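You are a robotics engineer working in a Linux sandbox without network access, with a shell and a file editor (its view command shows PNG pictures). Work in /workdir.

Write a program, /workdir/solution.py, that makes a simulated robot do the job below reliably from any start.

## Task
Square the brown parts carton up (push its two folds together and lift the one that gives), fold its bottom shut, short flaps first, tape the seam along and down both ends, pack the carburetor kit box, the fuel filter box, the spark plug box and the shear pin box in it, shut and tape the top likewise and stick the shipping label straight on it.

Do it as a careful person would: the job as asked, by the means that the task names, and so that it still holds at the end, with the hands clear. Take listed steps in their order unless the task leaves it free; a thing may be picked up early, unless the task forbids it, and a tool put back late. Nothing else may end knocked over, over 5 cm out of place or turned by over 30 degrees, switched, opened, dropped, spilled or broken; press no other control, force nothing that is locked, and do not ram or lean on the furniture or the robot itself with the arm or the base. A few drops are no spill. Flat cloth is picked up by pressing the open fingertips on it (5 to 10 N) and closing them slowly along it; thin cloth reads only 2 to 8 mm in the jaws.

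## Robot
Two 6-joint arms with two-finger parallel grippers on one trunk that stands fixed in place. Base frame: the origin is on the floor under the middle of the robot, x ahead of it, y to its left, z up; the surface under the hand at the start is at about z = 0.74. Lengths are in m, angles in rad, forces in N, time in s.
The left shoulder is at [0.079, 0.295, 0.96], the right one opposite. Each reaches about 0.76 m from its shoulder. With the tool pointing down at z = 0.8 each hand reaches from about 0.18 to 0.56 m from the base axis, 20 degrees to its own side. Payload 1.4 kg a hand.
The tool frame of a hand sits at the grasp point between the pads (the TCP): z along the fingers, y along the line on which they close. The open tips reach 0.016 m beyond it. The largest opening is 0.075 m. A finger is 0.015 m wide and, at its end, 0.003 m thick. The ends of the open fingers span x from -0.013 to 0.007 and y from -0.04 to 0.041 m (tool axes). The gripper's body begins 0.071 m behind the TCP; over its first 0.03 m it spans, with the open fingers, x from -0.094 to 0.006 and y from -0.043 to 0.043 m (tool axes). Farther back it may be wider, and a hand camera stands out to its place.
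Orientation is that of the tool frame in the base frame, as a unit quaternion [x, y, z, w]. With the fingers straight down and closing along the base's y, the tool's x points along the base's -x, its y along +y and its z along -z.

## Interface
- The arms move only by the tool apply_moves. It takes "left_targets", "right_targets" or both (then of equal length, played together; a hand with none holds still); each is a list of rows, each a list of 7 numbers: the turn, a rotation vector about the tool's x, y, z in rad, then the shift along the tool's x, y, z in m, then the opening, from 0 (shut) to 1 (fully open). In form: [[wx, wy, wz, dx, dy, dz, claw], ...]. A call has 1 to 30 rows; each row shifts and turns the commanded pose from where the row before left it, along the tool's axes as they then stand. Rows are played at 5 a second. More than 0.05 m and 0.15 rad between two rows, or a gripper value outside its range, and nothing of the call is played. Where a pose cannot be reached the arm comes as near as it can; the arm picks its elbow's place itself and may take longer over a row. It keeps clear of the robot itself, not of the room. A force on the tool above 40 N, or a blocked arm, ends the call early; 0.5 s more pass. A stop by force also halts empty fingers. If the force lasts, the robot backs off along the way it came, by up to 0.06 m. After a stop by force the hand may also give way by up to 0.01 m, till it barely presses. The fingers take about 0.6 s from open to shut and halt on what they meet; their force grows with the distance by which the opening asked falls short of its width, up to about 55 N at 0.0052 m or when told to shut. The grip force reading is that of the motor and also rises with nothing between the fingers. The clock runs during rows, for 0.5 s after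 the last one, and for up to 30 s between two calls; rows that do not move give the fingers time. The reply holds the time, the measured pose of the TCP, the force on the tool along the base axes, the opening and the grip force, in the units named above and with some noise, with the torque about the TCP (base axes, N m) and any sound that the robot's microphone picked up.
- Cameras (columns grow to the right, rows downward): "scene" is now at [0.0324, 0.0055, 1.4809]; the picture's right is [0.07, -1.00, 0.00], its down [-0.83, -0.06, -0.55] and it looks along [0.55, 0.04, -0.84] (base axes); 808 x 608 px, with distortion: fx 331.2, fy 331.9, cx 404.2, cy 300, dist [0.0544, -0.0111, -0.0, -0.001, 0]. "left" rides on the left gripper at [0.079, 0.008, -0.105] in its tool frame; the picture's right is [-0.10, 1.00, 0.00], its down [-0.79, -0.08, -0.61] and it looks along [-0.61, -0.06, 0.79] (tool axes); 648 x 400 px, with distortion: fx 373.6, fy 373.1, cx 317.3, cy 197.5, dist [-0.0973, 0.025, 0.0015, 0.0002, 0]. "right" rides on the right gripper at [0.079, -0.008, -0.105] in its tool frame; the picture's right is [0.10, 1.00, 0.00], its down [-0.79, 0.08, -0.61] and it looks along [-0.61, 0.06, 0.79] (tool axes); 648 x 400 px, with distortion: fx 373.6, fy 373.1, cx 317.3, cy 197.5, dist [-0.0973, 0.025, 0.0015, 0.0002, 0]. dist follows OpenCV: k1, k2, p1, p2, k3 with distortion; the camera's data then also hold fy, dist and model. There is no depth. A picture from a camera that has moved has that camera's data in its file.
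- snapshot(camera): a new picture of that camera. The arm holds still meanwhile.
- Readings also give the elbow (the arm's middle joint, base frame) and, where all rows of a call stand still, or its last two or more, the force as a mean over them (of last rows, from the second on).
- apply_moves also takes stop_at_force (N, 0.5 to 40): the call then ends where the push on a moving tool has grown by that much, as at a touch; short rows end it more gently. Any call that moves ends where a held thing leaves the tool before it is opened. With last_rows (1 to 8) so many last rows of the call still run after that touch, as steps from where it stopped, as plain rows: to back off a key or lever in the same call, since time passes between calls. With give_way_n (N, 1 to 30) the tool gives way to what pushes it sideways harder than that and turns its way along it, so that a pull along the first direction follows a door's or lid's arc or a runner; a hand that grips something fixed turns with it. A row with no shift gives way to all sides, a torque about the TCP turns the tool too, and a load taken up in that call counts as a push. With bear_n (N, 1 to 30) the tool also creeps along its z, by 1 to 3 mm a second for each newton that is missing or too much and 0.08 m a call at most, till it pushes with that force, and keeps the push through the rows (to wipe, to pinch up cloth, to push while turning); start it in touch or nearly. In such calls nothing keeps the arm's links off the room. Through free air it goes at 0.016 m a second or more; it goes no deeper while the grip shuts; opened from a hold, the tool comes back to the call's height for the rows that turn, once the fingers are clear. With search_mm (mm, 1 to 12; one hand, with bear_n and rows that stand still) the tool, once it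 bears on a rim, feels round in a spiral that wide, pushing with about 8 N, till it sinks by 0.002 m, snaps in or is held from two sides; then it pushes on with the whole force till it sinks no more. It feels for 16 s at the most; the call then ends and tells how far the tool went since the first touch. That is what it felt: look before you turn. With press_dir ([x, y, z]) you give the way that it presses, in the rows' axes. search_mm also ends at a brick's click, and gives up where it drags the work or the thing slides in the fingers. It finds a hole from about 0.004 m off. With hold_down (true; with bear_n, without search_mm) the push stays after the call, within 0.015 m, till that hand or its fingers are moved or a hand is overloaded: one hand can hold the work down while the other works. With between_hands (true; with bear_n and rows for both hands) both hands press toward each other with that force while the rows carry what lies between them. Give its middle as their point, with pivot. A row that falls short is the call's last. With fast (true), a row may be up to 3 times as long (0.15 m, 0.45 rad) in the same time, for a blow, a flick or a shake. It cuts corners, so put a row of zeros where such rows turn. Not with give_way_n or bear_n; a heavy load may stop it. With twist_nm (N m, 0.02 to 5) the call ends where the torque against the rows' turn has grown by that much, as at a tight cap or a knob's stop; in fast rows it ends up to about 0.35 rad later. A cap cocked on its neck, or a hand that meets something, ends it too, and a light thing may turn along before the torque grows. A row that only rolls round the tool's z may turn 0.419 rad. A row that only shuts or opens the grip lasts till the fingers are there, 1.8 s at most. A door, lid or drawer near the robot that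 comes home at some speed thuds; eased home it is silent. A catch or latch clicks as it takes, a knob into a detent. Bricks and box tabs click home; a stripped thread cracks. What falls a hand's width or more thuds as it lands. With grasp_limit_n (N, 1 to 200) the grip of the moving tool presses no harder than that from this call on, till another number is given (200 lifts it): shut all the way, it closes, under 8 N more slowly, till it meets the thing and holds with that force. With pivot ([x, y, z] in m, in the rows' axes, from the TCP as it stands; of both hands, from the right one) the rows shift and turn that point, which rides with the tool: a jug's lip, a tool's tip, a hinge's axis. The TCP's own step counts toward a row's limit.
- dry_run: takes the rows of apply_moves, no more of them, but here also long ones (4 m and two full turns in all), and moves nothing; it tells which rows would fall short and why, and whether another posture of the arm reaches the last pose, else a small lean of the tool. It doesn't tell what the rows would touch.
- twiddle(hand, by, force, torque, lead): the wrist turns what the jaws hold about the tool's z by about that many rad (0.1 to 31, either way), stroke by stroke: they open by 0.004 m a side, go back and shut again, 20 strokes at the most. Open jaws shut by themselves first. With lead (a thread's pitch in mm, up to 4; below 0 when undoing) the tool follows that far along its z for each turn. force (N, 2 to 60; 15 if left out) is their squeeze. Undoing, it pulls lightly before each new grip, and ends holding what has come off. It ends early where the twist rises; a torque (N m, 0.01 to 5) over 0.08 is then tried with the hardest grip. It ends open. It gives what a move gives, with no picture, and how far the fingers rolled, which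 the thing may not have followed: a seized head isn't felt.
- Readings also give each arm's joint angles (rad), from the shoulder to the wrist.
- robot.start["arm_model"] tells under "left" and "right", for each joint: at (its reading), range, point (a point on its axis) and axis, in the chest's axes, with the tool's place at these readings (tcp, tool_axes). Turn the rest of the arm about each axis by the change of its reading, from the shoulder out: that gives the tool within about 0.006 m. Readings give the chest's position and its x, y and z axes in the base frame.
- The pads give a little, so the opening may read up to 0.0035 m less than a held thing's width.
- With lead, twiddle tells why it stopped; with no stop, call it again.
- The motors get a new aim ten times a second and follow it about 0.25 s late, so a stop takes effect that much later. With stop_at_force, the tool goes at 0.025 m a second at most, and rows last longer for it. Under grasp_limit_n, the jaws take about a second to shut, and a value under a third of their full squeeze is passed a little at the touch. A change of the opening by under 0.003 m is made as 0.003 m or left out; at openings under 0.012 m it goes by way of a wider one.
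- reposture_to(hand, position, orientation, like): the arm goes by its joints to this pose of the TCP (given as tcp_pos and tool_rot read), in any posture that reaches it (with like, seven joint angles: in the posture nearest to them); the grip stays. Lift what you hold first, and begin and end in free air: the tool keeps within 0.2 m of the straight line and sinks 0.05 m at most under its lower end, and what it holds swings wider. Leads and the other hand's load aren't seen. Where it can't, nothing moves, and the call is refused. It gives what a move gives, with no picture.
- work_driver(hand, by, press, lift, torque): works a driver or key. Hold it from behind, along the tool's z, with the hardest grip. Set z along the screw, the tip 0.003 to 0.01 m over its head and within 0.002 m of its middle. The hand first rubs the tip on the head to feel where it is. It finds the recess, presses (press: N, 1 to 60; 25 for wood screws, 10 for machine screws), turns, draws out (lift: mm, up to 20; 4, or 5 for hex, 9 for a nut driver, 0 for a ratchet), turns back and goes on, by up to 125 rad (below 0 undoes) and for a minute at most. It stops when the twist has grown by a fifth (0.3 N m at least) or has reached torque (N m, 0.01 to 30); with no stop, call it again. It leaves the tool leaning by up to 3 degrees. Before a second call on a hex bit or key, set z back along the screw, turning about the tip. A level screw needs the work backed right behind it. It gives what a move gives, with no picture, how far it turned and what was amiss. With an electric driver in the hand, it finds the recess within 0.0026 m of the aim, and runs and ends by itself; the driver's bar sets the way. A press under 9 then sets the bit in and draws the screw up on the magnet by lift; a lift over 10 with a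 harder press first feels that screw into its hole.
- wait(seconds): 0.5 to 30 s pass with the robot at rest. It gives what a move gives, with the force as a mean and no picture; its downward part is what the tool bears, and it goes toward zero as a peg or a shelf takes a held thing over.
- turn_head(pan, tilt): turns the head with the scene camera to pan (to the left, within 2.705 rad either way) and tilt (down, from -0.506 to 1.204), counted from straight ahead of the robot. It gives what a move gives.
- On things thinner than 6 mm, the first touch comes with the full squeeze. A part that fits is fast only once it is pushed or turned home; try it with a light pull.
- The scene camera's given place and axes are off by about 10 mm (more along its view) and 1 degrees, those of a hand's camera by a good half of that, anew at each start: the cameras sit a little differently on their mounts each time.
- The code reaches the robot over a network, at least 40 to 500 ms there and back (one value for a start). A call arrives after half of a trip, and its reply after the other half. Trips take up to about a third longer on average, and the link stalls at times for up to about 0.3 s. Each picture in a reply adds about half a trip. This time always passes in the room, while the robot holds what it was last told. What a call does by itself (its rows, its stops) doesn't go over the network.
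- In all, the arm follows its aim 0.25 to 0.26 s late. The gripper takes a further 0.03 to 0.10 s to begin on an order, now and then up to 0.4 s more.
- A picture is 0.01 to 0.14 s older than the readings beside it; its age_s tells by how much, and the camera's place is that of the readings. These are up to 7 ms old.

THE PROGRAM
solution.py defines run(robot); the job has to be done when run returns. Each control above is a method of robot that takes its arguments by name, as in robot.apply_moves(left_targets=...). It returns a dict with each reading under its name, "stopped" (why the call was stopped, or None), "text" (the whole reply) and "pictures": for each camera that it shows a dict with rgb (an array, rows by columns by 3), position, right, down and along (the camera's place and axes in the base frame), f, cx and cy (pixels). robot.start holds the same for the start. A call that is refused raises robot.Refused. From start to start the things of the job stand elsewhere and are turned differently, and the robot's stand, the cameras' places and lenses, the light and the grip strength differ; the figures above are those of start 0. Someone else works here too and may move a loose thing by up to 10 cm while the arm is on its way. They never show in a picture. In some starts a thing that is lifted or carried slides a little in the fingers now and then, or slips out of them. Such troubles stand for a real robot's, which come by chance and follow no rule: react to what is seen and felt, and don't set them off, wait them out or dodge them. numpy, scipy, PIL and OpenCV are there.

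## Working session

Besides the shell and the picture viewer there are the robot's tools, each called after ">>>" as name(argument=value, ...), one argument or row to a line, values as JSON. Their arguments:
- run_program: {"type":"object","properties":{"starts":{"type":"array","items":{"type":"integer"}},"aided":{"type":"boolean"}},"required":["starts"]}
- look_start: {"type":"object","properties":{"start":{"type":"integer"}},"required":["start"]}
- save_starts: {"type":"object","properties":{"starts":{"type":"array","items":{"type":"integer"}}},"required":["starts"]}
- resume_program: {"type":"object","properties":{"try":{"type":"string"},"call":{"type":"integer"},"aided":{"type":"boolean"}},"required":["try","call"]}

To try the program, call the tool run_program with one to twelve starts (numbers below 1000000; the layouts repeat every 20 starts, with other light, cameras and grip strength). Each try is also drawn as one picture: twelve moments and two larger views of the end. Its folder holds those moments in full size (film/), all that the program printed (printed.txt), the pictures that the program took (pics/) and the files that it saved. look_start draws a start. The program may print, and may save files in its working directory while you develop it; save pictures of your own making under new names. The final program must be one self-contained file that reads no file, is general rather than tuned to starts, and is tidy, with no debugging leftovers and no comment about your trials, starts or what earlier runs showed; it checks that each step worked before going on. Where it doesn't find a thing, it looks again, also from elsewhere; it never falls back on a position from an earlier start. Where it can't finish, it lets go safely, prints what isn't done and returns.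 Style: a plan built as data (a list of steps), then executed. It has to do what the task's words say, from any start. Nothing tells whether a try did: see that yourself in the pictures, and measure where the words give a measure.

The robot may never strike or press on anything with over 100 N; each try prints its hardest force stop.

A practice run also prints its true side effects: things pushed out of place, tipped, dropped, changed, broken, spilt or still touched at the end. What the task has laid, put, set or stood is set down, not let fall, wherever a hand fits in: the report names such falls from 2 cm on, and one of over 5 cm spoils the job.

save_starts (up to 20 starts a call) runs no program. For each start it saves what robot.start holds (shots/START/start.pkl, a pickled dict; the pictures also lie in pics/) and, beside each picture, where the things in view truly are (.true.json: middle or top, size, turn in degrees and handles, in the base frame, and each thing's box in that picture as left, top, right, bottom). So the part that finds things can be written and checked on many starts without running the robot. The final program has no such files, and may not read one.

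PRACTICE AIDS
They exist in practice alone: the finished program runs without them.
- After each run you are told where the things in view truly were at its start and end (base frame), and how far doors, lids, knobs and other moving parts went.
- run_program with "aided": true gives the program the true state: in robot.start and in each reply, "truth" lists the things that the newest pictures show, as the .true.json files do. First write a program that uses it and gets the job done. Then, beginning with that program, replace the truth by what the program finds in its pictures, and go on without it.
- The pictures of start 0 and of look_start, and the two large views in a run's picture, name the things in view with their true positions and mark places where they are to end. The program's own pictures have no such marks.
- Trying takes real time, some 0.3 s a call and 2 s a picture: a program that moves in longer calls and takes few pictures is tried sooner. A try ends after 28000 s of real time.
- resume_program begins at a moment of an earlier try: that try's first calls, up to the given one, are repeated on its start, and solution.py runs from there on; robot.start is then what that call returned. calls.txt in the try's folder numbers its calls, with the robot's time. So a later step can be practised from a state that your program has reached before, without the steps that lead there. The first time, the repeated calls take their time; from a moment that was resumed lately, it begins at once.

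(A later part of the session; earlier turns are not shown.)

```bash
cd /workdir; cat src/62_square.py; cat dev/map.py; cat dev/harness.py | head -150
```

```text
# ---------------------------------------------------------------------------------------------
# Squaring the carton
# ---------------------------------------------------------------------------------------------

NAIL = vec(0, WIDEST / 2, .016)      # the inner face of one open fingertip
PINNING = 16


def pin_and_nail(flat):
    return (Goal(flat.point(.015, -.03, .012), tool(flat.bearing - 88, 33, -85), 0),
            Goal(flat.point(-.155, -.075, 0), tool(flat.bearing + 15, 28, -76), 1, at=NAIL))


def raising_ease(job, flat):
    """How easy it is to raise and take the flap of the flat carton, if it lies like this.

    Turned to the right, it brings the two hands too near each other.
    """
    (left, right), (pin, nail), blocks = job.body.arms, pin_and_nail(flat), job.blocks(job.flat)
    hold = flap_hold(flat.point(-.053, .03, .009), spin(Z, flat.bearing), 44, grip=.85)
    return min(10 * job.table.inset(nail.place), (flat.bearing + 19) / 40,
               left.comfort(replace(pin, push=-PINNING * Z), blocks),
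               *(right.comfort(goal, blocks) for goal in (nail, replace(nail, push=-5 * Z), nail.shifted(Z * .05),
                                                          hold, hold.shifted(-hold.turn[:, 2] * .055))))


def drag_flat(job, spot):
    """Press a fingertip of each hand on the flat carton and slide it to a spot."""
    body, flat, blocks = job.body, job.flat, job.blocks(job.flat)
    count = 2 + int(flat.way_to(spot) / .03)
    poses = [flat.toward(spot, share) for share in np.linspace(0, 1, count)]

    def track(arm, ahead, aside, bearing, tilt, roll):
        points = np.array([pose.point(ahead, arm.side * aside, .011) for pose in poses])
        pull = 2.8 * unit(points[-1] - points[0] + 1e-6)
        return [Goal(point, tool(-arm.side * bearing, tilt, -arm.side * roll), 0, pull - 8 * Z) for point in points]

    def easiest(arm, ahead):
        """A fingertip only grips while it leans by no more than 30 degrees."""
        tracks = [track(arm, ahead, aside, *turn) for aside in (.085, .12, .06) for turn in (
            (0, 10, 0), (20, 20, 0), (20, 30, 0), (50, 30, 0), (50, 30, 85), (80, 30, 85))]
        return max(((min(arm.comfort(goal, blocks) for goal in (goals[0], goals[-1])), goals) for goals in tracks),
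                   key=lambda pair: min(.3, pair[0]))

    both = max(([easiest(arm, ahead) for arm in body.arms] for ahead in (0, .04, -.04, .09, -.085)),
               key=lambda pairs: min(.3, pairs[0][0], pairs[1][0]))
    tracks = {arm: goals for arm, (_, goals) in zip(body.arms, both)}
    note('drag', spot.place, float(spot.bearing), both[0][0], both[1][0])  #DEV
    for arm, goals in tracks.items():
        job.travel(arm, goals[0].shifted(Z * .04, push=NOTHING))
    job.confirm(flat)
    body.move({arm: [replace(goals[0], push=push) for push in (NOTHING, -8 * Z)] for arm, goals in tracks.items()}, step=.01)
    lag = dict.fromkeys(tracks, NOTHING)
    for k in [*range(1, count), -1]:
        body.move({arm: [goals[k].shifted(lag[arm])] for arm, goals in tracks.items()}, step=.01)
        misses = {arm: goals[k].place - arm.point() for arm, goals in tracks.items()}
        if any(size(miss) > .03 or miss[2] > .011 for miss in misses.values()):
            break
        lag = {arm: (lag[arm] + .6 * at_height(miss, 0)).clip(-.02, .02) for arm, miss in misses.items()}
    body.move({arm: [arm.here(), arm.here().shifted(Z * .05)] for arm in tracks}, step=.015)
    flat.place, flat.bearing = spot.place, spot.bearing
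    job.park()


def place_flat(job):
    """Slide the flat carton to where both hands can work on it."""
    flat, blocks = job.flat, job.blocks(job.flat)

    def room(spot):
        return min(spot.block().floor_gap(block) for block in blocks if block.half[2])

    def merit(spot):
        if room(spot) < .005:
            return room(spot) - 1
        squeeze = min(room(flat), room(spot), .015) - min(room(flat.toward(spot, share)) for share in (.25, .5, .75))
        return min(raising_ease(job, spot), 10 * room(spot) + .1, .35) - .6 * flat.way_to(spot) - 30 * max(0, squeeze)

    for wanted in (.13, .11, .07, .03):
        job.find(flat)
        note('ease', raising_ease(job, flat))  #DEV
        if raising_ease(job, flat) > wanted:
            return
        drag_flat(job, max((FlatCarton(vec(x, y, TABLE), bearing) for x in np.arange(.38, .49, .015)
                            for y in np.arange(-.14, .13, .02) for bearing in range(-12, 19, 5)), key=merit))
    raise Trouble('the flat carton cannot be brought within reach')


def meet_edge(body, flat, nail):
    """Bring the fingertip against the flap, or under it if it is partly raised; returns where its crease is.

    The fingertip would stick on the table, so it skims just above.
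    """
    right, ahead, floor = body.right, level(flat.bearing), body.right.point(NAIL)[2] - TABLE
    body.creep(right, *[replace(nail, place=flat.point(back, -.075, floor + .004))
                        for back in (-.155, -.15, -.143, -.136, -.129, -.122)])
    body.go(right, replace(nail, place=at_height(right.point(NAIL), TABLE + floor + .002), push=5 * ahead - Z), step=.006)
    miss = right.point(NAIL) - flat.point(-.128, -.075, floor)
    note('edge', floor, miss @ ahead, miss[2])  #DEV
    if miss @ ahead < -.018:
        raise Trouble('the fingertip does not reach the edge of the flap')
    if miss @ ahead > .016 or miss[2] > .009:
        return flat.point(-.053, -.075, floor + .004)
    return right.point(NAIL) + ahead * Carton.FLAP


def raise_flap(job):
    """The left hand pins the flat carton, and a right fingertip bends its upper bottom flap up."""
    body, flat = job.body, job.flat
    left, right = body.arms
    place_flat(job)
    ahead, (pin, nail) = level(flat.bearing), pin_and_nail(flat)
    job.travel(left, pin.shifted(Z * .04))
    job.travel(right, nail.shifted(Z * .04))
    job.confirm(flat)
    body.move({left: [pin, replace(pin, push=-PINNING * Z)], right: [nail, replace(nail, push=-5 * Z)]}, step=.01)
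    pin = replace(pin, place=left.point())
    body.go(left, replace(pin, push=-PINNING * Z - 2 * ahead))
    crease, force, last = meet_edge(body, flat, nail), 7, None

    def ray(angle):
        return Z * sin(angle) - ahead * cos(angle)

    for _ in range(14):
        reached = atan((right.point(NAIL) - crease)[2], (crease - right.point(NAIL)) @ ahead)
        note('flap', reached, size(right.point(NAIL) - crease), force)  #DEV
        if last is not None and last < 25 and reached > last + 35 and size(right.point(NAIL) - crease) > .065:
            raise Trouble('the fingertip has slipped off the flap')
        if reached > 70:
            break
        if last is not None and reached - last < 5:
            force = min(force + 1, 14)
        last, target = reached, min(reached + 12, 74)
        push = force * ray((reached + target) / 2 + 90) - 4 * ray((reached + target) / 2)
        try:
            body.move({left: [replace(pin, push=at_height(-.6 * push, -PINNING))],
                       right: [replace(nail, place=crease + Carton.FLAP * ray(target), push=push)]}, step=.01)
        except Trouble:
            if reached < 50:
                raise
            break
    body.move({left: [replace(pin, push=-10 * Z), pin.shifted(Z * .02)],
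               right: [replace(nail, place=flat.point(back, -.075, up)) for back, up in ((-.11, .06), (-.15, .05))]},
              step=.015)
    body.go(left, pin.shifted(vec(0, .15, .13)))
    body.go(right, replace(nail, place=flat.point(-.16, -.10, .13)))
    job.park()
    body.look()


def flap_hold(corner, wall, angle, **more):
    """The right hand on the raised flap, given the left end of its crease and its wall's axes."""
    inward = wall @ vec(cos(angle), 0, -sin(angle))
    return Goal(corner - wall[:, 1] * .095 - inward * .043, frame(inward, -wall[:, 1]), **more)


def pinch_flap(job):
    body, flat = job.body, job.flat
    right = body.right
    hold = flap_hold(flat.point(-.053, .03, .009), spin(Z, flat.bearing), 44, grip=.85)
    job.travel(right, hold.shifted(-hold.turn[:, 2] * .055))
    body.look(right)  #DEV
    body.go(right, hold, step=.01)
    body.set_grip(right, 0, grasp_limit_n=200)
    body.look(right)  #DEV
    if not .0012 < right.opening < .009:
        raise Trouble('the flap is not between the fingers')
    right.put_back = partial(lay_flat, body, hold)


def lay_flat(body, hold):
    right = body.right
    if right.opening > .001:
        body.go(right, hold.shifted(Z * .08, grip=0), replace(hold, grip=0), step=.015)
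    body.release(right, hold.grip)
    body.go(right, right.here().shifted(-right.turn()[:, 2] * .055), step=.015)


def unfolding(share):
    """The held wall's corner and axes, and the axes of the wall beside it, part way through."""
    def part(first, last):
        return first + (last - first) * share

    beside = spin(Z, part(5, 50)) @ spin(Y, part(8, 34)) @ spin(X, -part(12, 16))
    corner = vec(part(.33, .45), part(-.06, -.01), part(.96, 1.09) + .4 * share * (1 - share))
    return corner, beside @ spin(X, 176 * share), beside


def unfold(job):
    """Lift the carton by the flap and roll it against the left hand, so that its folds close in."""
    body = job.body
    left, right = body.arms

    def hands(share, lead):
        corner, wall, beside = unfolding(share)
        post = Goal(corner + beside @ vec(.035, .105, .005 - lead), tool(-62 - 6 * share, 46 + 20 * share, -45), 0)
        return post, flap_hold(corner, wall, 36, grip=0)

    post, hold = hands(0, -.05)
    body.go(right, right.here().shifted(Z * .08), hold)
    body.travel(left, post.shifted(vec(0, .08, .03)), job.blocks())
    body.go(left, post)
    for shares in ((0, .1, .2, .3), (.4, .5, .6), (.7, .8, .9, 1)):
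        posts, holds = zip(*[hands(share, .015 * share) for share in shares])
        body.move({left: posts, right: holds}, step=.02)
        body.look()  #DEV
    post, hold = hands(1, .04)
    body.go(left, post, step=.01)
    body.wait(4)
    body.look()  #DEV
    corner, _, beside = unfolding(1)
    body.go(left, *[replace(post, place=corner + beside @ spin(X, angle) @ vec(.035, .105, .005)) for angle in (20, 40)],
            Goal(vec(.38, .2, 1.15), tool(-50, 70, -45)), step=.02)
    job.park(left)
    body.look()  #DEV


def stand_up(job):
    """Stand the squared carton bottom up, bend the held flap straight again and let go."""
    body = job.body
    right = body.right
    carton = Carton(*job.poses['working'], np.zeros(4))
    wall = np.c_[-Z, carton.along, -carton.across]
    corner = carton.point(Carton.LENGTH / 2, -Carton.WIDTH / 2, -Carton.BOARD)
    start, lying, _ = unfolding(1)
    body.go(right, *[flap_hold(start + (corner + Z * .035 - start) * share, blend(lying, wall, share), 36)
                     for share in (.25, .5, .75, 1)])
    body.look()  #DEV
    body.go(right, flap_hold(corner - Z * .005, wall, 35), step=.01)
    right.put_back = None
    corner = corner - Z * .005 + right.point() - flap_hold(corner - Z * .005, wall, 35).place
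    body.go(right, *[flap_hold(corner, wall, angle, push=-5 * Z) for angle in (35, 25, 15, 5)], step=.01)
    body.look()  #DEV
    here = right.here()
    body.go(right, here)
    body.set_grip(right, .8)
    body.go(right, here.shifted(Z * .03), here.shifted(vec(-.01, -.03, .06)), step=.015)
    job.carton = carton
    job.park()
    job.see_carton()


import sys; sys.path[:0]=['/workdir/dev']
import numpy as np, cv2
S=620
def px(p): p=np.atleast_2d(p); return np.c_[(.55-p[:,1])*S,(.95-p[:,0])*S].round().astype(np.int32)
def new():
    im=np.full((int(1.2*S),int(1.45*S),3),255,np.uint8)
    for x in np.arange(-.2,.95,.1): cv2.line(im,*map(tuple,px([[x,.55],[x,-.9]]).tolist()),(225,225,225)); cv2.putText(im,f'{x:.1f}',(2,int(px([x,0])[0,1])),0,.35,(0,0,0))
    for y in np.arange(-.8,.55,.1): cv2.line(im,*map(tuple,px([[.95,y],[-.25,y]]).tolist()),(225,225,225)); cv2.putText(im,f'{y:.1f}',(int(px([0,y])[0,0]),12),0,.35,(0,0,0))
    return im
def block(im,b,c,t=1): cv2.polylines(im,[cv2.convexHull(px(b.corners()))],True,c,t)
def dot(im,p,c,r=2): cv2.circle(im,tuple(px(p)[0].tolist()),r,c,-1)
def scene(C,j):
    im=new(); block(im,j.table,(0,0,0)); block(im,C.BASE_PLATE,(90,90,90),2)
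    for b,c in zip(j.boxes,((255,0,0),(0,160,0),(0,200,220),(0,0,255))): block(im,b.block(),c,2)
    block(im,j.flat.block(),(40,90,150),2); block(im,j.gun.block(),(0,120,255),2); dot(im,j.gun.place,(0,0,255),5); block(im,j.label.feeder(),(60,60,60),2); block(im,j.label.block(),(200,0,200))
    if j.leaflet: block(im,j.leaflet,(150,150,0))
    for s in (1,-1): dot(im,[.06,s*.3],(0,0,0),6)
    for p,b in j.poses.values(): block(im,C.upright(p,b,.217,.157,.1),(170,170,170))
    return im
"""dev runner: logs every call, saves views with truth, checkpoints before each step"""
import sys,os,pickle,time,traceback,glob,shutil
import numpy as np, cv2
np.set_printoptions(precision=3,suppress=True,linewidth=200)
sys.path.insert(0,'/workdir/build')
import core as C
I=lambda v:','.join(str(int(round(x))) for x in v)
class S: n=0; truth={}; fresh={}; f=None; job=None; step=''; raw=[]; t=0
def log(*a): print(*a,file=S.f,flush=True)
def fmt(x):
    if isinstance(x,(tuple,list)): return '('+' '.join(map(fmt,x))+')'
    if isinstance(x,np.ndarray): return '['+(I(x.ravel()*1e3) if abs(x).max()<1.3 else ','.join(f'{v:.1f}' for v in x.ravel()))+']'
    if isinstance(x,float): return f'{x*1e3:.0f}m' if abs(x)<1 else f'{x:.1f}'
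    return str(x)
def note(*a): log('    '+' '.join(map(fmt,a)))
def cstr(T):
    out=[]
    for n,t in T.items():
        if n=='carton':
            c=np.array(t['centre'])
            if 'carton back wall' in T: c=(c+T['carton back wall']['centre'])/2
            out.append(f"C[{I(c*1e3)}]y{t['yaw']:.0f}t{t['tilt']}")
        elif 'now' in t and abs(t['now'])>1.5 and 'back wall' not in n and 'right wall' not in n: out.append(f"{''.join(w[0] for w in n.split()[1:])}{t['now']:.0f}")
    return ' '.join(sorted(out))
def take(r):
    if r.get('truth') is not None:
        S.fresh={t['name'].replace('brown parts ',''):t for t in r['truth']}; S.truth.update(S.fresh)
    S.t=r.get('t',S.t)
def true_carton(c,T=None):
    T=T or S.truth; f=np.array(T['carton']['centre']); m=(f+T['carton back wall']['centre'])/2
    c.place=C.at_height(m,.74)
    if c.quarters!=1: c.bearing=float(C.nearest(T['carton']['yaw'],-25,180))
    c.shear=T['carton left wall']['now']-90
    names=['right bottom','left bottom','front bottom','back bottom'] if c.quarters==0 else ['left top','right top','front top','back top']
    c.flaps=np.array([T[f'carton {n} flap']['now'] for n in names],float)
    return c
S.true_carton=true_carton
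def carton_error(c):
    try: t=true_carton(C.replace(c)); return 'err',(c.place-t.place)[:2],round(c.bearing-t.bearing),'true',I(t.flaps)
    except Exception: return '?'
S.carton_error=carton_error
def gun_pose(arm,hold):
    t=S.fresh.get('red tape gun')
    if not t: return None
    h=np.array(t['handles'][0]); d=np.array(t['centre'])-h; G=arm.turn()@hold.turn.T
    w=C.unit(G[:,2]-C.unit(d)*(G[:,2]@C.unit(d))); Gt=C.frame(w,d)@C.frame(C.Z,C.vec(.0937,.0177,0)).T
    return h+Gt@C.Gun.ROLLER,G
def gun_error(arm,hold):
    p=gun_pose(arm,hold); return p and (p[0]-arm.point(hold.own(C.Gun.ROLLER)))@p[1]
def true_roller(run):
    p=gun_pose(run.body.right,C.TAPING_GRIP); c=true_carton(C.replace(run.carton))
    return p and (p[0]-c.point(0,0,0))@C.spin(C.Z,c.bearing)
S.gun_error,S.true_roller=gun_error,true_roller
def box_error(b):
    t=S.truth[b.name]; return (b.place-t['centre'])[:2],round(C.nearest(b.bearing-t['yaw'],0,180))
def box_in_hand(a,b):
    t=S.truth[b.name]; return (np.array(t['centre'])-a.point())@a.turn(),'tilt',t.get('tilt'),'z',t['centre'][2],'' if b.name in S.fresh else 'stale'
def packed(job):
    c=true_carton(C.replace(job.carton)); out=[]
    for b in job.boxes:
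        t=S.truth[b.name]
        if b.packed: out.append(f"{b.name[:2]} {I((np.array(t['centre'])-c.place)@C.spin(C.Z,c.bearing)*1e3-C.Z*(7.4+500*b.measures[2]))} y{C.nearest(t['yaw']-c.bearing,0,180):.0f} t{t.get('tilt')}"+('' if b.name in S.fresh else '?'))
    return '; '.join(out)
S.box_error,S.box_in_hand,S.packed=box_error,box_in_hand,packed
def label(job):
    t=S.truth['shipping label']; c=true_carton(C.replace(job.carton))
    return 'true',(np.array(t['centre'])-c.point(0,0,0))@C.spin(C.Z,c.bearing),round(C.nearest(t['yaw']+90-c.bearing,0,180)),t.get('tilt'),'' if 'shipping label' in S.fresh else 'stale'
S.label=label
def auto(robot):
    """the checkpoint that a resumed run starts from"""
    r=robot.start; start=os.getcwd().rsplit('_',1)[1]; best=None
    if 't' in r and r['t']<.01: return None
    for f in glob.glob(f'/workdir/runs/*_{start}/marks.txt'):
        for l in open(f):
            ck,*v=l.split(); v=np.array(v,float); d=abs(v[0]-r['t'])*.002+np.abs(v[1:]-np.r_[r['left_tcp_pos'],r['right_tcp_pos']]).sum()
            if best is None or d<=best[0]: best=d,os.path.dirname(f)+'/'+ck
    return best[1]
def gaps(body,a):
    j=S.job; b=a.balls(); out=[]
    if j is None or any(x.place is None for x in (j.label,j.gun,*j.boxes)): return
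    things={'leaflet':j.leaflet}
    if 'label' not in S.step or 'turn' in S.step: things.update(feeder=j.label.feeder(),label=j.label.block())
    if 'gun' not in S.step and 'tape' not in S.step: things['gun']=j.gun.block()
    if 'box' not in S.step: things.update({x.name[:4]:x.block() for x in j.boxes if not x.packed})
    g={n:x.gap(b) for n,x in things.items() if x is not None}
    g['body']=C.body_gap(C.arm_balls(a.side,C.solve_joints(a.side,*a.aim),a.opening))+.004; g['LR']=C.ball_gap(b,body.other(a).balls())
    out=[f'{n}{v*1e3:.0f}' for n,v in g.items() if v<.008]
    if out: log('    GAP',a.name[0],*out)
def patch():
    call,look=C.Body.call,C.Body.look
    def mycall(s,name,**kw):
        S.n+=1; r=call(s,name,**kw); take(r)
        if name=='snapshot': return r
        arms=[a for a in s.arms if a.name+'_targets' in kw]
        std=('t:','left_','right_','chest','head pan','left joints allow','right joints allow','stops so far','stopped in')
        extra=' / '.join(l for l in r['text'].split('\n') if not l.startswith(std))
        def aim(a):
            p,R=a.aim
            for row in kw[a.name+'_targets']: p,R=p+R@row[3:6],R@C.from_rotvec(row[:3])
            return p,R
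        old={a:a.aim for a in arms}
        for a in arms: a.aim=aim(a)
        log(f'#{S.n}',*([name] if not arms else []),*[f"{a.name[0].upper()} {I(a.point()*1e3)} e{I((np.array(r[a.name+'_tcp_pos'])-a.aim[0])*1e3)} o{a.opening*1e3:.0f}" for a in arms],(r['stopped'] or '')[:90],extra[:160],'|',cstr(S.fresh))
        for a in arms: gaps(s,a)
        for a in arms: a.aim=old[a]
        return r
    def mylook(s,arm=None,*a,**k):
        v=look(s,arm,*a,**k); name=arm.name if arm else 'scene'; log(f'#{S.n} look {name} |',cstr(S.fresh))
        v.n=S.n; d=dict(v.__dict__); d['rgb']=cv2.imencode('.png',v.rgb)[1]
        pickle.dump(dict(view=d,truth=dict(S.fresh),all=dict(S.truth),step=S.step,errors=s.errors),open(f'v{S.n:03d}_{name}.pkl','wb'))
        return v
    C.Body.call,C.Body.look,C.note=mycall,mylook,note; C.DEV=S
def load_view(f):
    d=pickle.load(open(f,'rb')); v=C.View.__new__(C.View); v.__dict__.update(d['view']); v.rgb=cv2.imdecode(v.rgb,1); v.truth=d['truth']; v.all=d['all']; v.step=d['step']; v.errors=d['errors']; return v
def trouble(e):
    log('TROUBLE',S.k,repr(e)[:230]); log('  @',' < '.join(f'{f.name}:{f.lineno}' for f in traceback.extract_tb(e.__traceback__)[::-1][:5]))
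    try: S.job.body.look()
    except Exception: pass
    if S.strict: raise RuntimeError('stop at trouble')
S.trouble=trouble
def run(robot,resume=None,stop=None,plan=None,after=None,strict=False,first=None):
    """resume: checkpoint file; stop: index of the first step that is not run"""
    C.print=lambda *a:log('  print:',' '.join(a)[:120])
    S.f=open('log.txt','a'); patch(); take(robot.start); k=0; S.strict=strict
    if plan: C.PLAN=plan
    shutil.copy('/workdir/build/core.py','core_used.py')
    resume=resume or auto(robot)
    if resume:
        job,k,S.n,T=pickle.load(open(resume,'rb')); S.truth={**T,**S.truth}; job.body.robot=robot
        for n,x in vars(C.Job(job.body)).items(): vars(job).setdefault(n,x)
        for a in job.body.arms:
            for n,x in vars(C.Arm(a.name,a.side)).items(): vars(a).setdefault(n,x)
            if isinstance(a.load,np.ndarray): a.load=C.TAPING_GRIP.load()
        old=[a.point() for a in job.body.arms]
        if 'left_tcp_pos' in robot.start:
            for a in job.body.arms: a.read(robot.start)
        log('resumed',resume,S.n,[I((a.point()-p)*1e3) for a,p in zip(job.body.arms,old)],'|',cstr(S.fresh))
    else: job=C.Job(C.Body(robot))
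    if first is not None: k=first
    S.job=job; t0=time.time(); end='done'; troubles=C.Counter(); fresh=True
    while True:
        if not fresh: r=job.body.call('wait',seconds=.5); print(f'ck{k:02d}_{S.n}.pkl',r['t'],*r['left_tcp_pos'],*r['right_tcp_pos'],file=open('marks.txt','a'))
        fresh=False; job.view=None; job.body.robot=None; pickle.dump((job,k,S.n,S.truth),open(f'ck{k:02d}_{S.n}.pkl','wb')); job.body.robot=robot
        if k==len(C.PLAN) or (stop is not None and k>=stop): break
        S.k=k; S.step=C.PLAN[k].what; log(f'== {k} {S.step} (call {S.n}, t {S.t:.0f})')
        try: k=C.carry_out(job,k,troubles)
        except Exception as e:
            end=f'FAIL {k} {e!r}'; log(end); log('  @',' < '.join(f'{f.name}:{f.lineno}' for f in traceback.extract_tb(e.__traceback__)[::-1][:5])); break
        if k is None: end=f'FAIL {S.k}'; break
    try:
```

>>> run_program(
  starts=[46,67,68,54],
  aided=true,
)

```text
start 46: the program ran to its end; ended at 1226 s after 691 calls; force stops 0; side effects: none; picture: runs/106_start46/film.png
truly, at the start (base frame, m): carburetor kit box middle [0.629, 0.15, 0.757], turned 6.0 degrees; brown parts carton inside top [0.249, -0.147, 0.818], turned -104.0 degrees; fuel filter box middle [0.513, 0.075, 0.761], turned -151.0 degrees; spark plug box middle [0.345, 0.072, 0.753], turned -134.0 degrees; shear pin box middle [0.519, 0.231, 0.755], turned -135.0 degrees; shipping label middle [0.223, -0.471, 0.815], turned -147.0 degrees; brown parts carton back top flap middle [0.348, -0.326, 0.751], turned to 0.0 degrees (shut 90.0, open 0.0); brown parts carton back wall middle [0.259, -0.304, 0.751], turned to 178.0 degrees (shut 90.0, open 0.0); brown parts carton front top flap middle [0.384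, -0.181, 0.742], turned to 0.0 degrees (shut 90.0, open 0.0); brown parts carton left top flap middle [0.387, -0.151, 0.748], turned to 0.0 degrees (shut 90.0, open 0.0); brown parts carton left wall middle [0.302, -0.129, 0.748], turned to 2.0 degrees (shut 90.0, open 0.0); brown parts carton back bottom flap middle [0.17, -0.282, 0.751], turned to 0.0 degrees (shut 90.0, open 0.0); brown parts carton front bottom flap middle [0.207, -0.137, 0.742], turned to 0.0 degrees (shut 90.0, open 0.0); brown parts carton left bottom flap middle [0.218, -0.108, 0.748], turned to 0.0 degrees (shut 90.0, open 0.0); label feeder middle [0.238, -0.493, 0.777], turned -147.0 degrees; carton leaflet middle [0.614, -0.409, 0.873], turned -137.0 degrees
truly, at the end (base frame, m): carburetor kit box middle [0.628, 0.154, 0.757], turned 9.0 degrees; fuel filter box middle [0.673, 0.254, 0.761], turned 137.0 degrees; spark plug box middle [0.67, 0.083, 0.753], turned 180.0 degrees; shear pin box middle [0.544, 0.28, 0.755], turned 135.0 degrees; carton leaflet middle [0.614, -0.409, 0.873], turned -137.0 degrees
truly, parts that move: brown parts carton back top flap turns from 90 (shut) to 0 (open) degrees: 0 at the start, -1.4 to 5.6 on the way, 0 at the end; brown parts carton back wall turns from 90 (shut) to 0 (open) degrees: 178 at the start, 45 to 178 on the way, 92.6 at the end; brown parts carton front top flap turns from 90 (shut) to 0 (open) degrees: 0 at the start, -2.4 to 3.7 on the way, 1.2 at the end; brown parts carton left top flap turns from 90 (shut) to 0 (open) degrees: 0 at the start, 0 to 0 on the way, -0 at the end; brown parts carton left wall turns from 90 (shut) to 0 (open) degrees: 2 at the start, 2 to 135 on the way, 87.4 at the end; brown parts carton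 back bottom flap turns from 90 (shut) to 0 (open) degrees: 0 at the start, -81.4 to 90.3 on the way, 53.3 at the end; brown parts carton front bottom flap turns from 90 (shut) to 0 (open) degrees: 0 at the start, 0 to 90.3 on the way, 53.2 at the end; brown parts carton left bottom flap turns from 90 (shut) to 0 (open) degrees: 0 at the start, 0 to 148.2 on the way, 89.2 at the end

start 67: the program ran to its end; ended at 1500 s after 846 calls; force stops 0; side effects: none; picture: runs/106_start67/film.png
truly, at the start (base frame, m): brown parts carton middle [0.458, -0.125, 0.742], turned -104.0 degrees; carburetor kit box middle [0.542, 0.147, 0.757], turned -168.0 degrees; brown parts carton inside top [0.413, -0.114, 0.818], turned -104.0 degrees; fuel filter box middle [0.665, -0.044, 0.761], turned -176.0 degrees; spark plug box middle [0.385, 0.133, 0.753], turned -159.0 degrees; shear pin box middle [0.52, 0.288, 0.755], turned 14.0 degrees; shipping label middle [0.706, -0.412, 0.815], turned -69.0 degrees; brown parts carton back bottom flap middle [0.334, -0.248, 0.751], turned to 0.0 degrees (shut 90.0, open 0.0); brown parts carton front bottom flap middle [0.37, -0.103, 0.742], turned to 0.0 degrees (shut 90.0, open 0.0); brown parts carton left bottom flap middle [0.381, -0.075, 0.748], turned to 0.0 degrees (shut 90.0, open 0.0); brown parts carton back wall middle [0.422, -0.27, 0.751], turned to 178.0 degrees (shut 90.0, open 0.0); brown parts carton left wall middle [0.466, -0.096, 0.748], turned to 2.0 degrees (shut 90.0, open 0.0); brown parts carton back top flap middle [0.511, -0.293, 0.751], turned to 0.0 degrees (shut 90.0, open 0.0); brown parts carton front top flap middle [0.547, -0.147, 0.742], turned to 0.0 degrees (shut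 90.0, open 0.0); brown parts carton left top flap middle [0.551, -0.117, 0.748], turned to 0.0 degrees (shut 90.0, open 0.0)
truly, at the end (base frame, m): brown parts carton middle [0.428, 0.115, 0.795], turned 11.0 degrees; carburetor kit box middle [0.397, 0.06, 0.764], turned -160.0 degrees; fuel filter box middle [0.405, -0.008, 0.768], turned -167.0 degrees; spark plug box middle [0.499, 0.012, 0.76], turned -166.0 degrees; shear pin box middle [0.488, 0.079, 0.762], turned 16.0 degrees; red tape gun middle [0.541, -0.561, 0.769], turned 2.0 degrees
truly, parts that move: brown parts carton back bottom flap turns from 90 (shut) to 0 (open) degrees: 0 at the start, -77.5 to 90.3 on the way, 90 at the end; brown parts carton front bottom flap turns from 90 (shut) to 0 (open) degrees: 0 at the start, 0 to 90.3 on the way, 90 at the end; brown parts carton left bottom flap turns from 90 (shut) to 0 (open) degrees: 0 at the start, 0 to 150.7 on the way, 89.7 at the end; brown parts carton back wall turns from 90 (shut) to 0 (open) degrees: 178 at the start, 45 to 178 on the way, 91.9 at the end; brown parts carton left wall turns from 90 (shut) to 0 (open) degrees: 2 at the start, 2 to 135 on the way, 88.1 at the end; brown parts carton back top flap turns from 90 (shut) to 0 (open) degrees: 0 at the start, -1.3 to 90.3 on the way, 90.2 at the end; brown parts carton front top flap turns from 90 (shut) to 0 (open) degrees: 0 at the start, -3.9 to 90.3 on the way, 90.2 at the end; brown parts carton left top flap turns from 90 (shut) to 0 (open) degrees: 0 at the start, -76.2 to 135.3 on the way, 89.9 at the end

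start 68: the program ran to its end; ended at 1611 s after 806 calls; force stops 0; side effects: none; picture: runs/106_start68/film.png
truly, at the start (base frame, m): brown parts carton middle [0.43, 0.015, 0.742], turned -90.0 degrees; carburetor kit box middle [0.516, 0.378, 0.757], turned -5.0 degrees; brown parts carton inside top [0.383, 0.015, 0.818], turned -90.0 degrees; fuel filter box middle [0.53, 0.284, 0.761], turned -42.0 degrees; spark plug box middle [0.313, 0.286, 0.753], turned 172.0 degrees; shear pin box middle [0.327, 0.404, 0.755], turned -26.0 degrees; shipping label middle [0.6, -0.305, 0.815], turned -90.0 degrees; brown parts carton back bottom flap middle [0.339, -0.135, 0.751], turned to 0.0 degrees (shut 90.0, open 0.0); brown parts carton front bottom flap middle [0.339, 0.015, 0.742], turned to 0.0 degrees (shut 90.0, open 0.0); brown parts carton left bottom flap middle [0.343, 0.045, 0.748], turned to 0.0 degrees (shut 90.0, open 0.0); brown parts carton back wall middle [0.43, -0.135, 0.751], turned to 178.0 degrees (shut 90.0, open 0.0); brown parts carton left wall middle [0.43, 0.045, 0.748], turned to 2.0 degrees (shut 90.0, open 0.0); brown parts carton back top flap middle [0.521, -0.135, 0.751], turned to 0.0 degrees (shut 90.0, open 0.0); brown parts carton front top flap middle [0.521, 0.015, 0.742], turned to 0.0 degrees (shut 90.0, open 0.0); brown parts carton left top flap middle [0.517, 0.045, 0.748], turned to 0.0 degrees (shut 90.0, open 0.0)
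truly, at the end (base frame, m): brown parts carton middle [0.436, 0.11, 0.795], turned 10.0 degrees; carburetor kit box middle [0.402, 0.062, 0.764], turned 13.0 degrees; fuel filter box middle [0.417, -0.007, 0.768], turned 13.0 degrees; spark plug box middle [0.508, 0.013, 0.76], turned -167.0 degrees; shear pin box middle [0.493, 0.079, 0.762], turned 14.0 degrees; shipping label middle [0.449, 0.071, 0.85], turned -78.0 degrees; red tape gun middle [0.436, -0.427, 0.769], turned 3.0 degrees
truly, parts that move: brown parts carton back bottom flap turns from 90 (shut) to 0 (open) degrees: 0 at the start, -79.8 to 90.3 on the way, 90 at the end; brown parts carton front bottom flap turns from 90 (shut) to 0 (open) degrees: 0 at the start, -5.2 to 90.3 on the way, 90 at the end; brown parts carton left bottom flap turns from 90 (shut) to 0 (open) degrees: 0 at the start, 0 to 150 on the way, 89.7 at the end; brown parts carton back wall turns from 90 (shut) to 0 (open) degrees: 178 at the start, 45 to 178 on the way, 92.3 at the end; brown parts carton left wall turns from 90 (shut) to 0 (open) degrees: 2 at the start, 2 to 135 on the way, 87.7 at the end; brown parts carton back top flap turns from 90 (shut) to 0 (open) degrees: 0 at the start, -0.9 to 90.3 on the way, 90.2 at the end; brown parts carton front top flap turns from 90 (shut) to 0 (open) degrees: 0 at the start, -2.7 to 90.3 on the way, 90.2 at the end; brown parts carton left top flap turns from 90 (shut) to 0 (open) degrees: 0 at the start, -71.9 to 135.3 on the way, 89.9 at the end

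start 54: the program ran to its end; ended at 1531 s after 836 calls; force stops 0; side effects: none; picture: runs/106_start54/film.png
truly, at the start (base frame, m): brown parts carton middle [0.248, 0.019, 0.742], turned -87.0 degrees; carburetor kit box middle [0.417, 0.276, 0.757], turned -2.0 degrees; brown parts carton inside top [0.201, 0.016, 0.818], turned -87.0 degrees; fuel filter box middle [0.386, 0.189, 0.761], turned 143.0 degrees; spark plug box middle [0.242, 0.265, 0.753], turned -20.0 degrees; shear pin box middle [0.244, 0.393, 0.755], turned -167.0 degrees; shipping label middle [0.518, -0.277, 0.815], turned -79.0 degrees; brown parts carton left wall middle [0.246, 0.049, 0.748], turned to 2.0 degrees (shut 90.0, open 0.0); brown parts carton front top flap middle [0.339, 0.024, 0.742], turned to 0.0 degrees (shut 90.0, open 0.0); brown parts carton back wall middle [0.257, -0.131, 0.751], turned to 178.0 degrees (shut 90.0, open 0.0); brown parts carton left top flap middle [0.333, 0.054, 0.748], turned to 0.0 degrees (shut 90.0, open 0.0); brown parts carton back top flap middle [0.348, -0.125, 0.751], turned to 0.0 degrees (shut 90.0, open 0.0); brown parts carton left bottom flap middle [0.159, 0.044, 0.748], turned to 0.0 degrees (shut 90.0, open 0.0); brown parts carton back bottom flap middle [0.166, -0.136, 0.751], turned to 0.0 degrees (shut 90.0, open 0.0); carton leaflet middle [0.656, 0.142, 0.873], turned -93.0 degrees; label feeder middle [0.543, -0.272, 0.777], turned -79.0 degrees
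truly, at the end (base frame, m): brown parts carton middle [0.43, 0.114, 0.795], turned 10.0 degrees; carburetor kit box middle [0.398, 0.064, 0.764], turned 11.0 degrees; fuel filter box middle [0.407, -0.005, 0.768], turned -172.0 degrees; spark plug box middle [0.498, 0.01, 0.76], turned 10.0 degrees; shear pin box middle [0.488, 0.079, 0.762], turned -168.0 degrees; shipping label middle [0.44, 0.072, 0.85], turned -80.0 degrees; red tape gun middle [0.338, -0.43, 0.769], turned 3.0 degrees
truly, parts that move: brown parts carton left wall turns from 90 (shut) to 0 (open) degrees: 2 at the start, 2 to 135 on the way, 87.8 at the end; brown parts carton front top flap turns from 90 (shut) to 0 (open) degrees: 0 at the start, -1.5 to 90.3 on the way, 90.2 at the end; brown parts carton back wall turns from 90 (shut) to 0 (open) degrees: 178 at the start, 45 to 178 on the way, 92.2 at the end; brown parts carton left top flap turns from 90 (shut) to 0 (open) degrees: 0 at the start, -79.8 to 135.3 on the way, 89.9 at the end; brown parts carton back top flap turns from 90 (shut) to 0 (open) degrees: 0 at the start, -0.2 to 90.3 on the way, 90.2 at the end; brown parts carton left bottom flap turns from 90 (shut) to 0 (open) degrees: 0 at the start, 0 to 151.5 on the way, 89.7 at the end; brown parts carton back bottom flap turns from 90 (shut) to 0 (open) degrees: 0 at the start, -82.1 to 90.3 on the way, 90 at the end; brown parts carton front bottom flap turns from 90 (shut) to 0 (open) degrees: 0 at the start, -1.7 to 90.3 on the way, 90 at the end
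```

```bash
cd /workdir; dev/st 106 200; tail -n +22 /tmp/boxsim.txt
```

```text
106_start46 #330 9 'the handle of the tape gun is not between the fingers') @grip_gun:1804<take_gun:2019
    #384 10 'the tape does not take on the far end') @start:1946<tape:2025
    #439 9 'the handle of the tape gun is not between the fingers') @grip_gun:1804<take_gun:2019
    #493 10 'the tape does not take on the far end') @start:1946<tape:2025
    #569 10 'the tape does not take on the far end') @start:1946<tape:2025
    #624 9 'the handle of the tape gun is not between the fingers') @grip_gun:1804<take_gun:2019
    #678 10 'the tape does not take on the far end') @start:1946<tape:2025
    END FAIL 10 t 1225 real 1335
106_start54 END done t 1530 real 1731
106_start67 #124 1 '(stopped in row 6 (left hand): the held thing left the tool; the commanded pose is now the measured one)') @grip_box:2245<move_box:2295
    END done t 1500 real 1711
106_start68 #185 7 'a long flap is not creased') @fold_long_flaps:1756
    #501 20 'the spark plug box is not where it was') @see_box:2221<grip_box:2240<move_box:2295<pack:2353
    END done t 1611 real 1825
8 0 | P25 P25 sp:t0e25>32,25 P25 P17 5s
8 1 fu:t10e25>45,28 | P25 P25 sp:t0e25>32,25 P25 P17 8s
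8 2 | P25 P25 sp:t0e25>32,30 P25 P25 7s
9 0 ca:t0e25>45,30 sp:t0e25>38,45 fu:t0e25>53,40 | P25 P25 P25 P25 10s
9 1 ca:t0e25>45,30 sp:t0e25>38,45 fu:t0e25>53,40 | P25 P25 P25 P25 9s
9 2 ca:t0e25>45,30 sp:t0e25>45,43 fu:t0e25>30,28 | P25 P25 P25 sh:t0e25>30,43 P25 16s
10 0 sh:t0e25>30,40 sp:t0e25>53,28 ca:t10e25>53,43 | P21 P25 P25 P25 9s
10 1 sh:t0e25>32,33 sp:t0e25>35,45 ca:t10e25>50,45 | P21 P25 P25 P25 8s
10 2 sp:t0e25>53,28 ca:t10e25>53,43 | P21 P25 P25 sh:t0e25>30,38 P25 11s
11 0 ca:t0e25>50,40 fu:t0e24>30,45 sh:t0e23>48,28 | P25 P25 P25 P25 8s
11 1 ca:t0e25>50,40 fu:t0e25>35,48 sh:t0e23>48,28 | P25 P25 P25 P25 7s
11 2 ca:t0e25>50,40 sh:t0e25>35,48 fu:t0e25>48,28 | P25 P24 P25 P25 8s
12 0 ca:t0e25>50,45 sh:t0e25>30,48 | P25 P25 sp:t0e16>30,30 P25 P25 13s
12 1 ca:t0e25>43,45 sh:t0e25>32,28 | P25 P25 sp:t0e16>30,43 P25 P22 12s
12 2 sh:t0e17>30,48 ca:t0e25>50,45 | P25 P25 sp:t0e16>30,30 P25 P25 27s
13 0 fu:t0e25>48,48 | P25 P25 P25 P25 6s
13 1 fu:t0e25>48,48 | P25 P25 P25 P25 5s
13 2 fu:t0e25>43,50 | P25 P25 P25 P25 2s
14 0 ca:t0e25>43,33 sp:t0e23>38,48 fu:t0e23>50,43 | P25 P25 P25 sh:t0e25>30,40 P25 17s
14 1 ca:t0e25>40,33 sp:t0e23>38,45 fu:t0e25>50,50 | P25 P25 P25 sh:t0e25>30,40 P25 14s
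14 2 ca:t0e25>43,33 sp:t0e23>38,48 fu:t0e23>50,43 | P25 P25 P25 sh:t0e24>30,48 P25 14s
15 0 sh:t0e25>38,30 fu:t40e25>32,50 | P25 P25 P25 P25 6s
15 1 sp:t20e25>60,30 sh:t0e25>38,30 fu:t40e25>32,50 | P25 P25 P25 P25 8s
15 2 fu:t40e25>32,50 | P25 P25 P25 P25 2s
16 0 fu:t0e25>30,28 sp:t10e4>55,40 | P25 P25 P25 sh:t0e24>30,40 P25 16s
16 1 fu:t0e25>30,28 sp:t10e4>55,40 | P25 P25 P25 sh:t0e24>30,40 P25 16s
16 2 fu:t0e25>30,30 sp:t10e4>55,40 | P25 P25 P25 sh:t0e23>30,48 P25 15s
17 0 fu:t0e25>40,33 sh:t0e25>38,43 | P25 P25 sp:t0e24>30,33 P25 P25 7s
17 1 fu:t0e25>40,33 sh:t0e25>38,43 | P25 P25 sp:t0e24>30,33 P25 P25 6s
17 2 fu:t0e25>40,33 | P25 P25 sp:t0e24>30,45 P25 sh:t0e25>30,35 P25 11s
18 0 | P25 fu:t20e25>53,30 P25 sp:t0e25>35,28 P25 sh:t0e25>32,40 P25 18s
18 1 | P25 fu:t30e25>53,30 P25 sp:t0e25>35,28 P25 sh:t0e25>32,40 P25 20s
18 2 | P25 fu:t20e25>53,30 P25 sp:t0e25>32,30 P25 P25 12s
19 0 sp:t0e25>45,43 fu:t20e25>38,28 | ca:t0e25>50,18 P25 P25 P25 P25 10s
19 1 sp:t0e25>45,43 fu:t30e25>38,28 | ca:t0e25>50,18 P25 P25 P25 P25 9s
19 2 sp:t0e25>35,30 fu:t20e25>48,40 | ca:t0e25>50,25 P25 P25 P25 P17 11s
```

```bash
cd /workdir; grep -v '^#' runs/106_start46/log.txt | grep -v GAP | cut -c1-170 | head -150; grep GAP runs/106_start46/log.txt | sort | uniq -c | sort -rn | head -20
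```

```text
== 0 look round (call 0, t 0)
    find tape gun None
    find flat carton ([273,-233,740] -13.0 97 83)
    find shipping label ([221,-471,815] -56.7 96 99)
    find carburetor kit box ([621,147,740] 7.5 94 100)
    find fuel filter box ([509,73,740] 26.7 77 100)
    find spark plug box ([344,69,740] 46.5 97 100)
    find shear pin box ([514,226,740] 44.4 89 100)
    find tape gun None
    find tape gun None
    find tape gun ([-17,-528,769] -35.4 87 49)
    table [108,-82,740] -45.0
== 1 move the boxes out of the way (call 72, t 133)
    find shear pin box ([514,227,740] 44.6 90 100)
    move shear pin box (0 0 [550,275,740] -45)
    box [14,-1,0] 42m (95 100) ([9,-5] 0)
    box [0,1,0] 202m (97 100) ([10,-4] 0)
    miss [-2,4,-7]
    miss [-2,2,-4]
    miss [0,0,-1]
    miss [0,0,-1]
    miss [-1,0,0]
    miss [1,-1,-2]
    miss [1,-1,0]
    miss [1,-1,0]
    miss [-2,0,-2]
    find shear pin box ([538,275,740] 134.0 94 100)
    find carburetor kit box ([621,147,740] 7.5 94 100)
    move carburetor kit box (0 40 [675,225,740] -45)
    find fuel filter box ([509,72,740] 27.0 80 100)
    move fuel filter box (0 40 [675,250,740] -45)
    box [9,-4,0] -182m (92 100) ([5,-7] -2)
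    box [4,3,0] 1.6 (79 100) ([5,-6] 0)
    miss [-1,1,-5]
    miss [0,1,-3]
    miss [2,-1,1]
    miss [3,-2,2]
    miss [1,-1,1]
    miss [1,-2,-8]
    miss [1,0,-2]
    miss [-1,-2,-2]
    miss [-1,0,-1]
    find fuel filter box ([665,248,740] 135.5 91 100)
    find spark plug box ([344,69,740] 46.4 98 100)
    move spark plug box (25m 50 [675,75,740] 0)
    box [11,-1,0] -1.8 (89 100) ([10,-4] -1)
    box [5,6,0] -1.6 (75 100) ([11,-2] -2)
    miss [3,3,-4]
    miss [0,2,-4]
    miss [1,2,0]
    miss [0,0,0]
    miss [0,0,-1]
    miss [3,-1,-2]
    miss [4,-3,2]
    miss [6,-1,6]
    miss [-1,1,-1]
    find spark plug box ([663,80,740] -585m 98 100)
== 2 raise a flap of the flat carton (call 143, t 246)
    find flat carton ([272,-233,740] -12.9 97 83)
    ease -582m
    drag [440,-100,740] -2.0 345m 360m
    confirm flat carton 162
    find flat carton ([435,-99,740] -7.3 96 100)
    ease 251m
    confirm flat carton 166
    miss [2,4,3]
    miss [2,2,1]
    miss [-2,-1,-3]
    miss [0,1,-1]
    miss [2,0,0]
    miss [9,0,2]
    edge 2m -3m 0m
    flap 0m 75m 7
    flap 12.6 74m 7
    flap 24.7 73m 7
    flap 37.6 72m 7
    flap 60.1 71m 7
    flap 83.6 76m 7
== 3 take the carton by that flap (call 185, t 330)
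== 4 square the carton (call 191, t 340)
== 5 stand it bottom up (call 207, t 370)
    carton [415,-35] -26.9 -1.0 [-0.1,5.5,-0.2,-18.7] 99 (err [0,-3] 0 true 0,2,0,-20)
== 6 fold the short bottom flaps (call 218, t 388)
    carton [416,-35] -27.0 -1.6 [0.1,5.8,0.9,-19.5] 99 (err [1,-3] 0 true 0,2,0,-20)
    felt [-352,389] [59,46] ((4 0) (4 0)) [0,0,0]
    felt [12.2,12.9] [52,50] ((4 -7) (4 9)) [0,0,0]
    felt [15.3,16.7] [46,49] ((4 -8) (4 14)) [0,0,0]
    felt [18.7,28.2] [44,50] ((5 -2) (5 21)) [0,0,0]
    felt [32.0,47.1] [46,57] ((6 6) (5 25)) [0,0,0]
    felt [50.3,52.2] [48,57] ((6 12) (5 23)) [0,0,0]
    slid -9m [50.2,53.9,9.5,-20.7]
    felt [50.3,52.2] [48,57] ((5 12) (5 23)) [0,0,0]
    felt [64.6,66.3] [52,63] ((5 16) (5 21)) [0,0,0]
    felt [79.1,80.3] [52,64] ((5 17) (5 13)) [0,0,0]
    felt [92.0,92.8] [59,62] ((5 17) (5 4)) [0,0,0]
    felt [104.0,120.9] [53,61] ((5 10) (5 -2)) [0,0,0]
    felt [123.0,134.4] [51,61] ((5 9) (5 -9)) [0,0,0]
    felt [133.5,138.1] [52,58] ((5 10) (5 -15)) [0,0,0]
    felt [135.4,138.1] [52,58] ((5 10) (5 -18)) [0,0,0]
    carton [407,-31] -26.5 -3.9 [99.6,97.6,0.3,-19.7] 97 (err [-2,-2] 1 true 98,97,0,-20)
== 7 fold the long bottom flaps (call 244, t 434)
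    carton [407,-31] -26.6 -2.6 [100.5,100.4,0.1,-19.0] 97 (err [-1,-2] 0 true 98,97,0,-20)
    felt [-25.0] [52] ((5 0)) [0,0,0]
    felt [-5.6] [64] ((5 2)) [-193,-654,0]
    felt [11.8] [61] ((5 -7)) [866,209,0]
    felt [27.8] [58] ((5 -14)) [1.7,1.1,0.0]
    felt [36.9] [58] ((5 -19)) [2.1,1.8,0.0]
    felt [36.9] [58] ((5 -19)) [0,0,0]
    felt [51.1] [56] ((5 -23)) [-294,440,0]
    felt [66.2] [53] ((5 -25)) [491,656,0]
    felt [83.9] [50] ((5 -24)) [548,470,0]
    felt [84.0] [50] ((5 -20)) [124,-183,0]
    felt [-2.0] [54] ((6 10)) [0,0,0]
    felt [19.7] [62] ((6 14)) [-27,-10,0]
    felt [33.3] [66] ((6 10)) [-68,-133,0]
    felt [42.2] [69] ((6 2)) [-115,-376,0]
    felt [50.3] [70] ((6 -9)) [-300,-612,0]
    felt [56.0] [62] ((6 -20)) [-522,-835,0]
    felt [62.0] [60] ((6 -25)) [-878,-844,0]
    felt [66.3] [61] ((6 -25)) [-1098,-855,0]
    felt [71.3] [61] ((6 -25)) [-1247,-810,0]
    felt [74.7] [59] ((6 -25)) [-1.5,-0.8,0.0]
    felt [84.0] [59] ((7 -25)) [-1.7,-0.7,0.0]
    felt [85.6] [58] ((7 -25)) [-1.9,-0.7,0.0]
    carton [402,-42] -24.7 -2.8 [92.3,92.8,52.0,53.2] 96 (err [-2,-1] 0 true 89,89,53,53)
== 8 turn the tape gun round for the bottom (call 281, t 496)
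    find tape gun None
    find tape gun None
    find tape gun None
    find tape gun ([-17,-528,769] -35.3 89 48)
    find tape gun None
    find tape gun None
    find tape gun None
    find tape gun ([-18,-528,769] -35.2 89 49)
    confirm tape gun 301
    gun [-5,12,-7]
== 9 take the tape gun for the bottom (call 314, t 556)
    carton [403,-42] -24.6 -2.8 [95.0,99.5,52.2,52.5] 96 (err [0,-2] 0 true 89,89,53,53)
    find tape gun None
    find tape gun None
    find tape gun None
    find tape gun ([139,-584,769] -159.3 80 71)
    confirm tape gun 0
  print: Trying to take the tape gun for the bottom: the handle of the tape gun is not between the fingers.
TROUBLE 9 Trouble('the handle of the tape gun is not between the fingers')
  @ grip_gun:1804 < take_gun:2019 < carry_out:2641
== 8 turn the tape gun round for the bottom (call 336, t 590)
    find tape gun None
    find tape gun None
    find tape gun None
```

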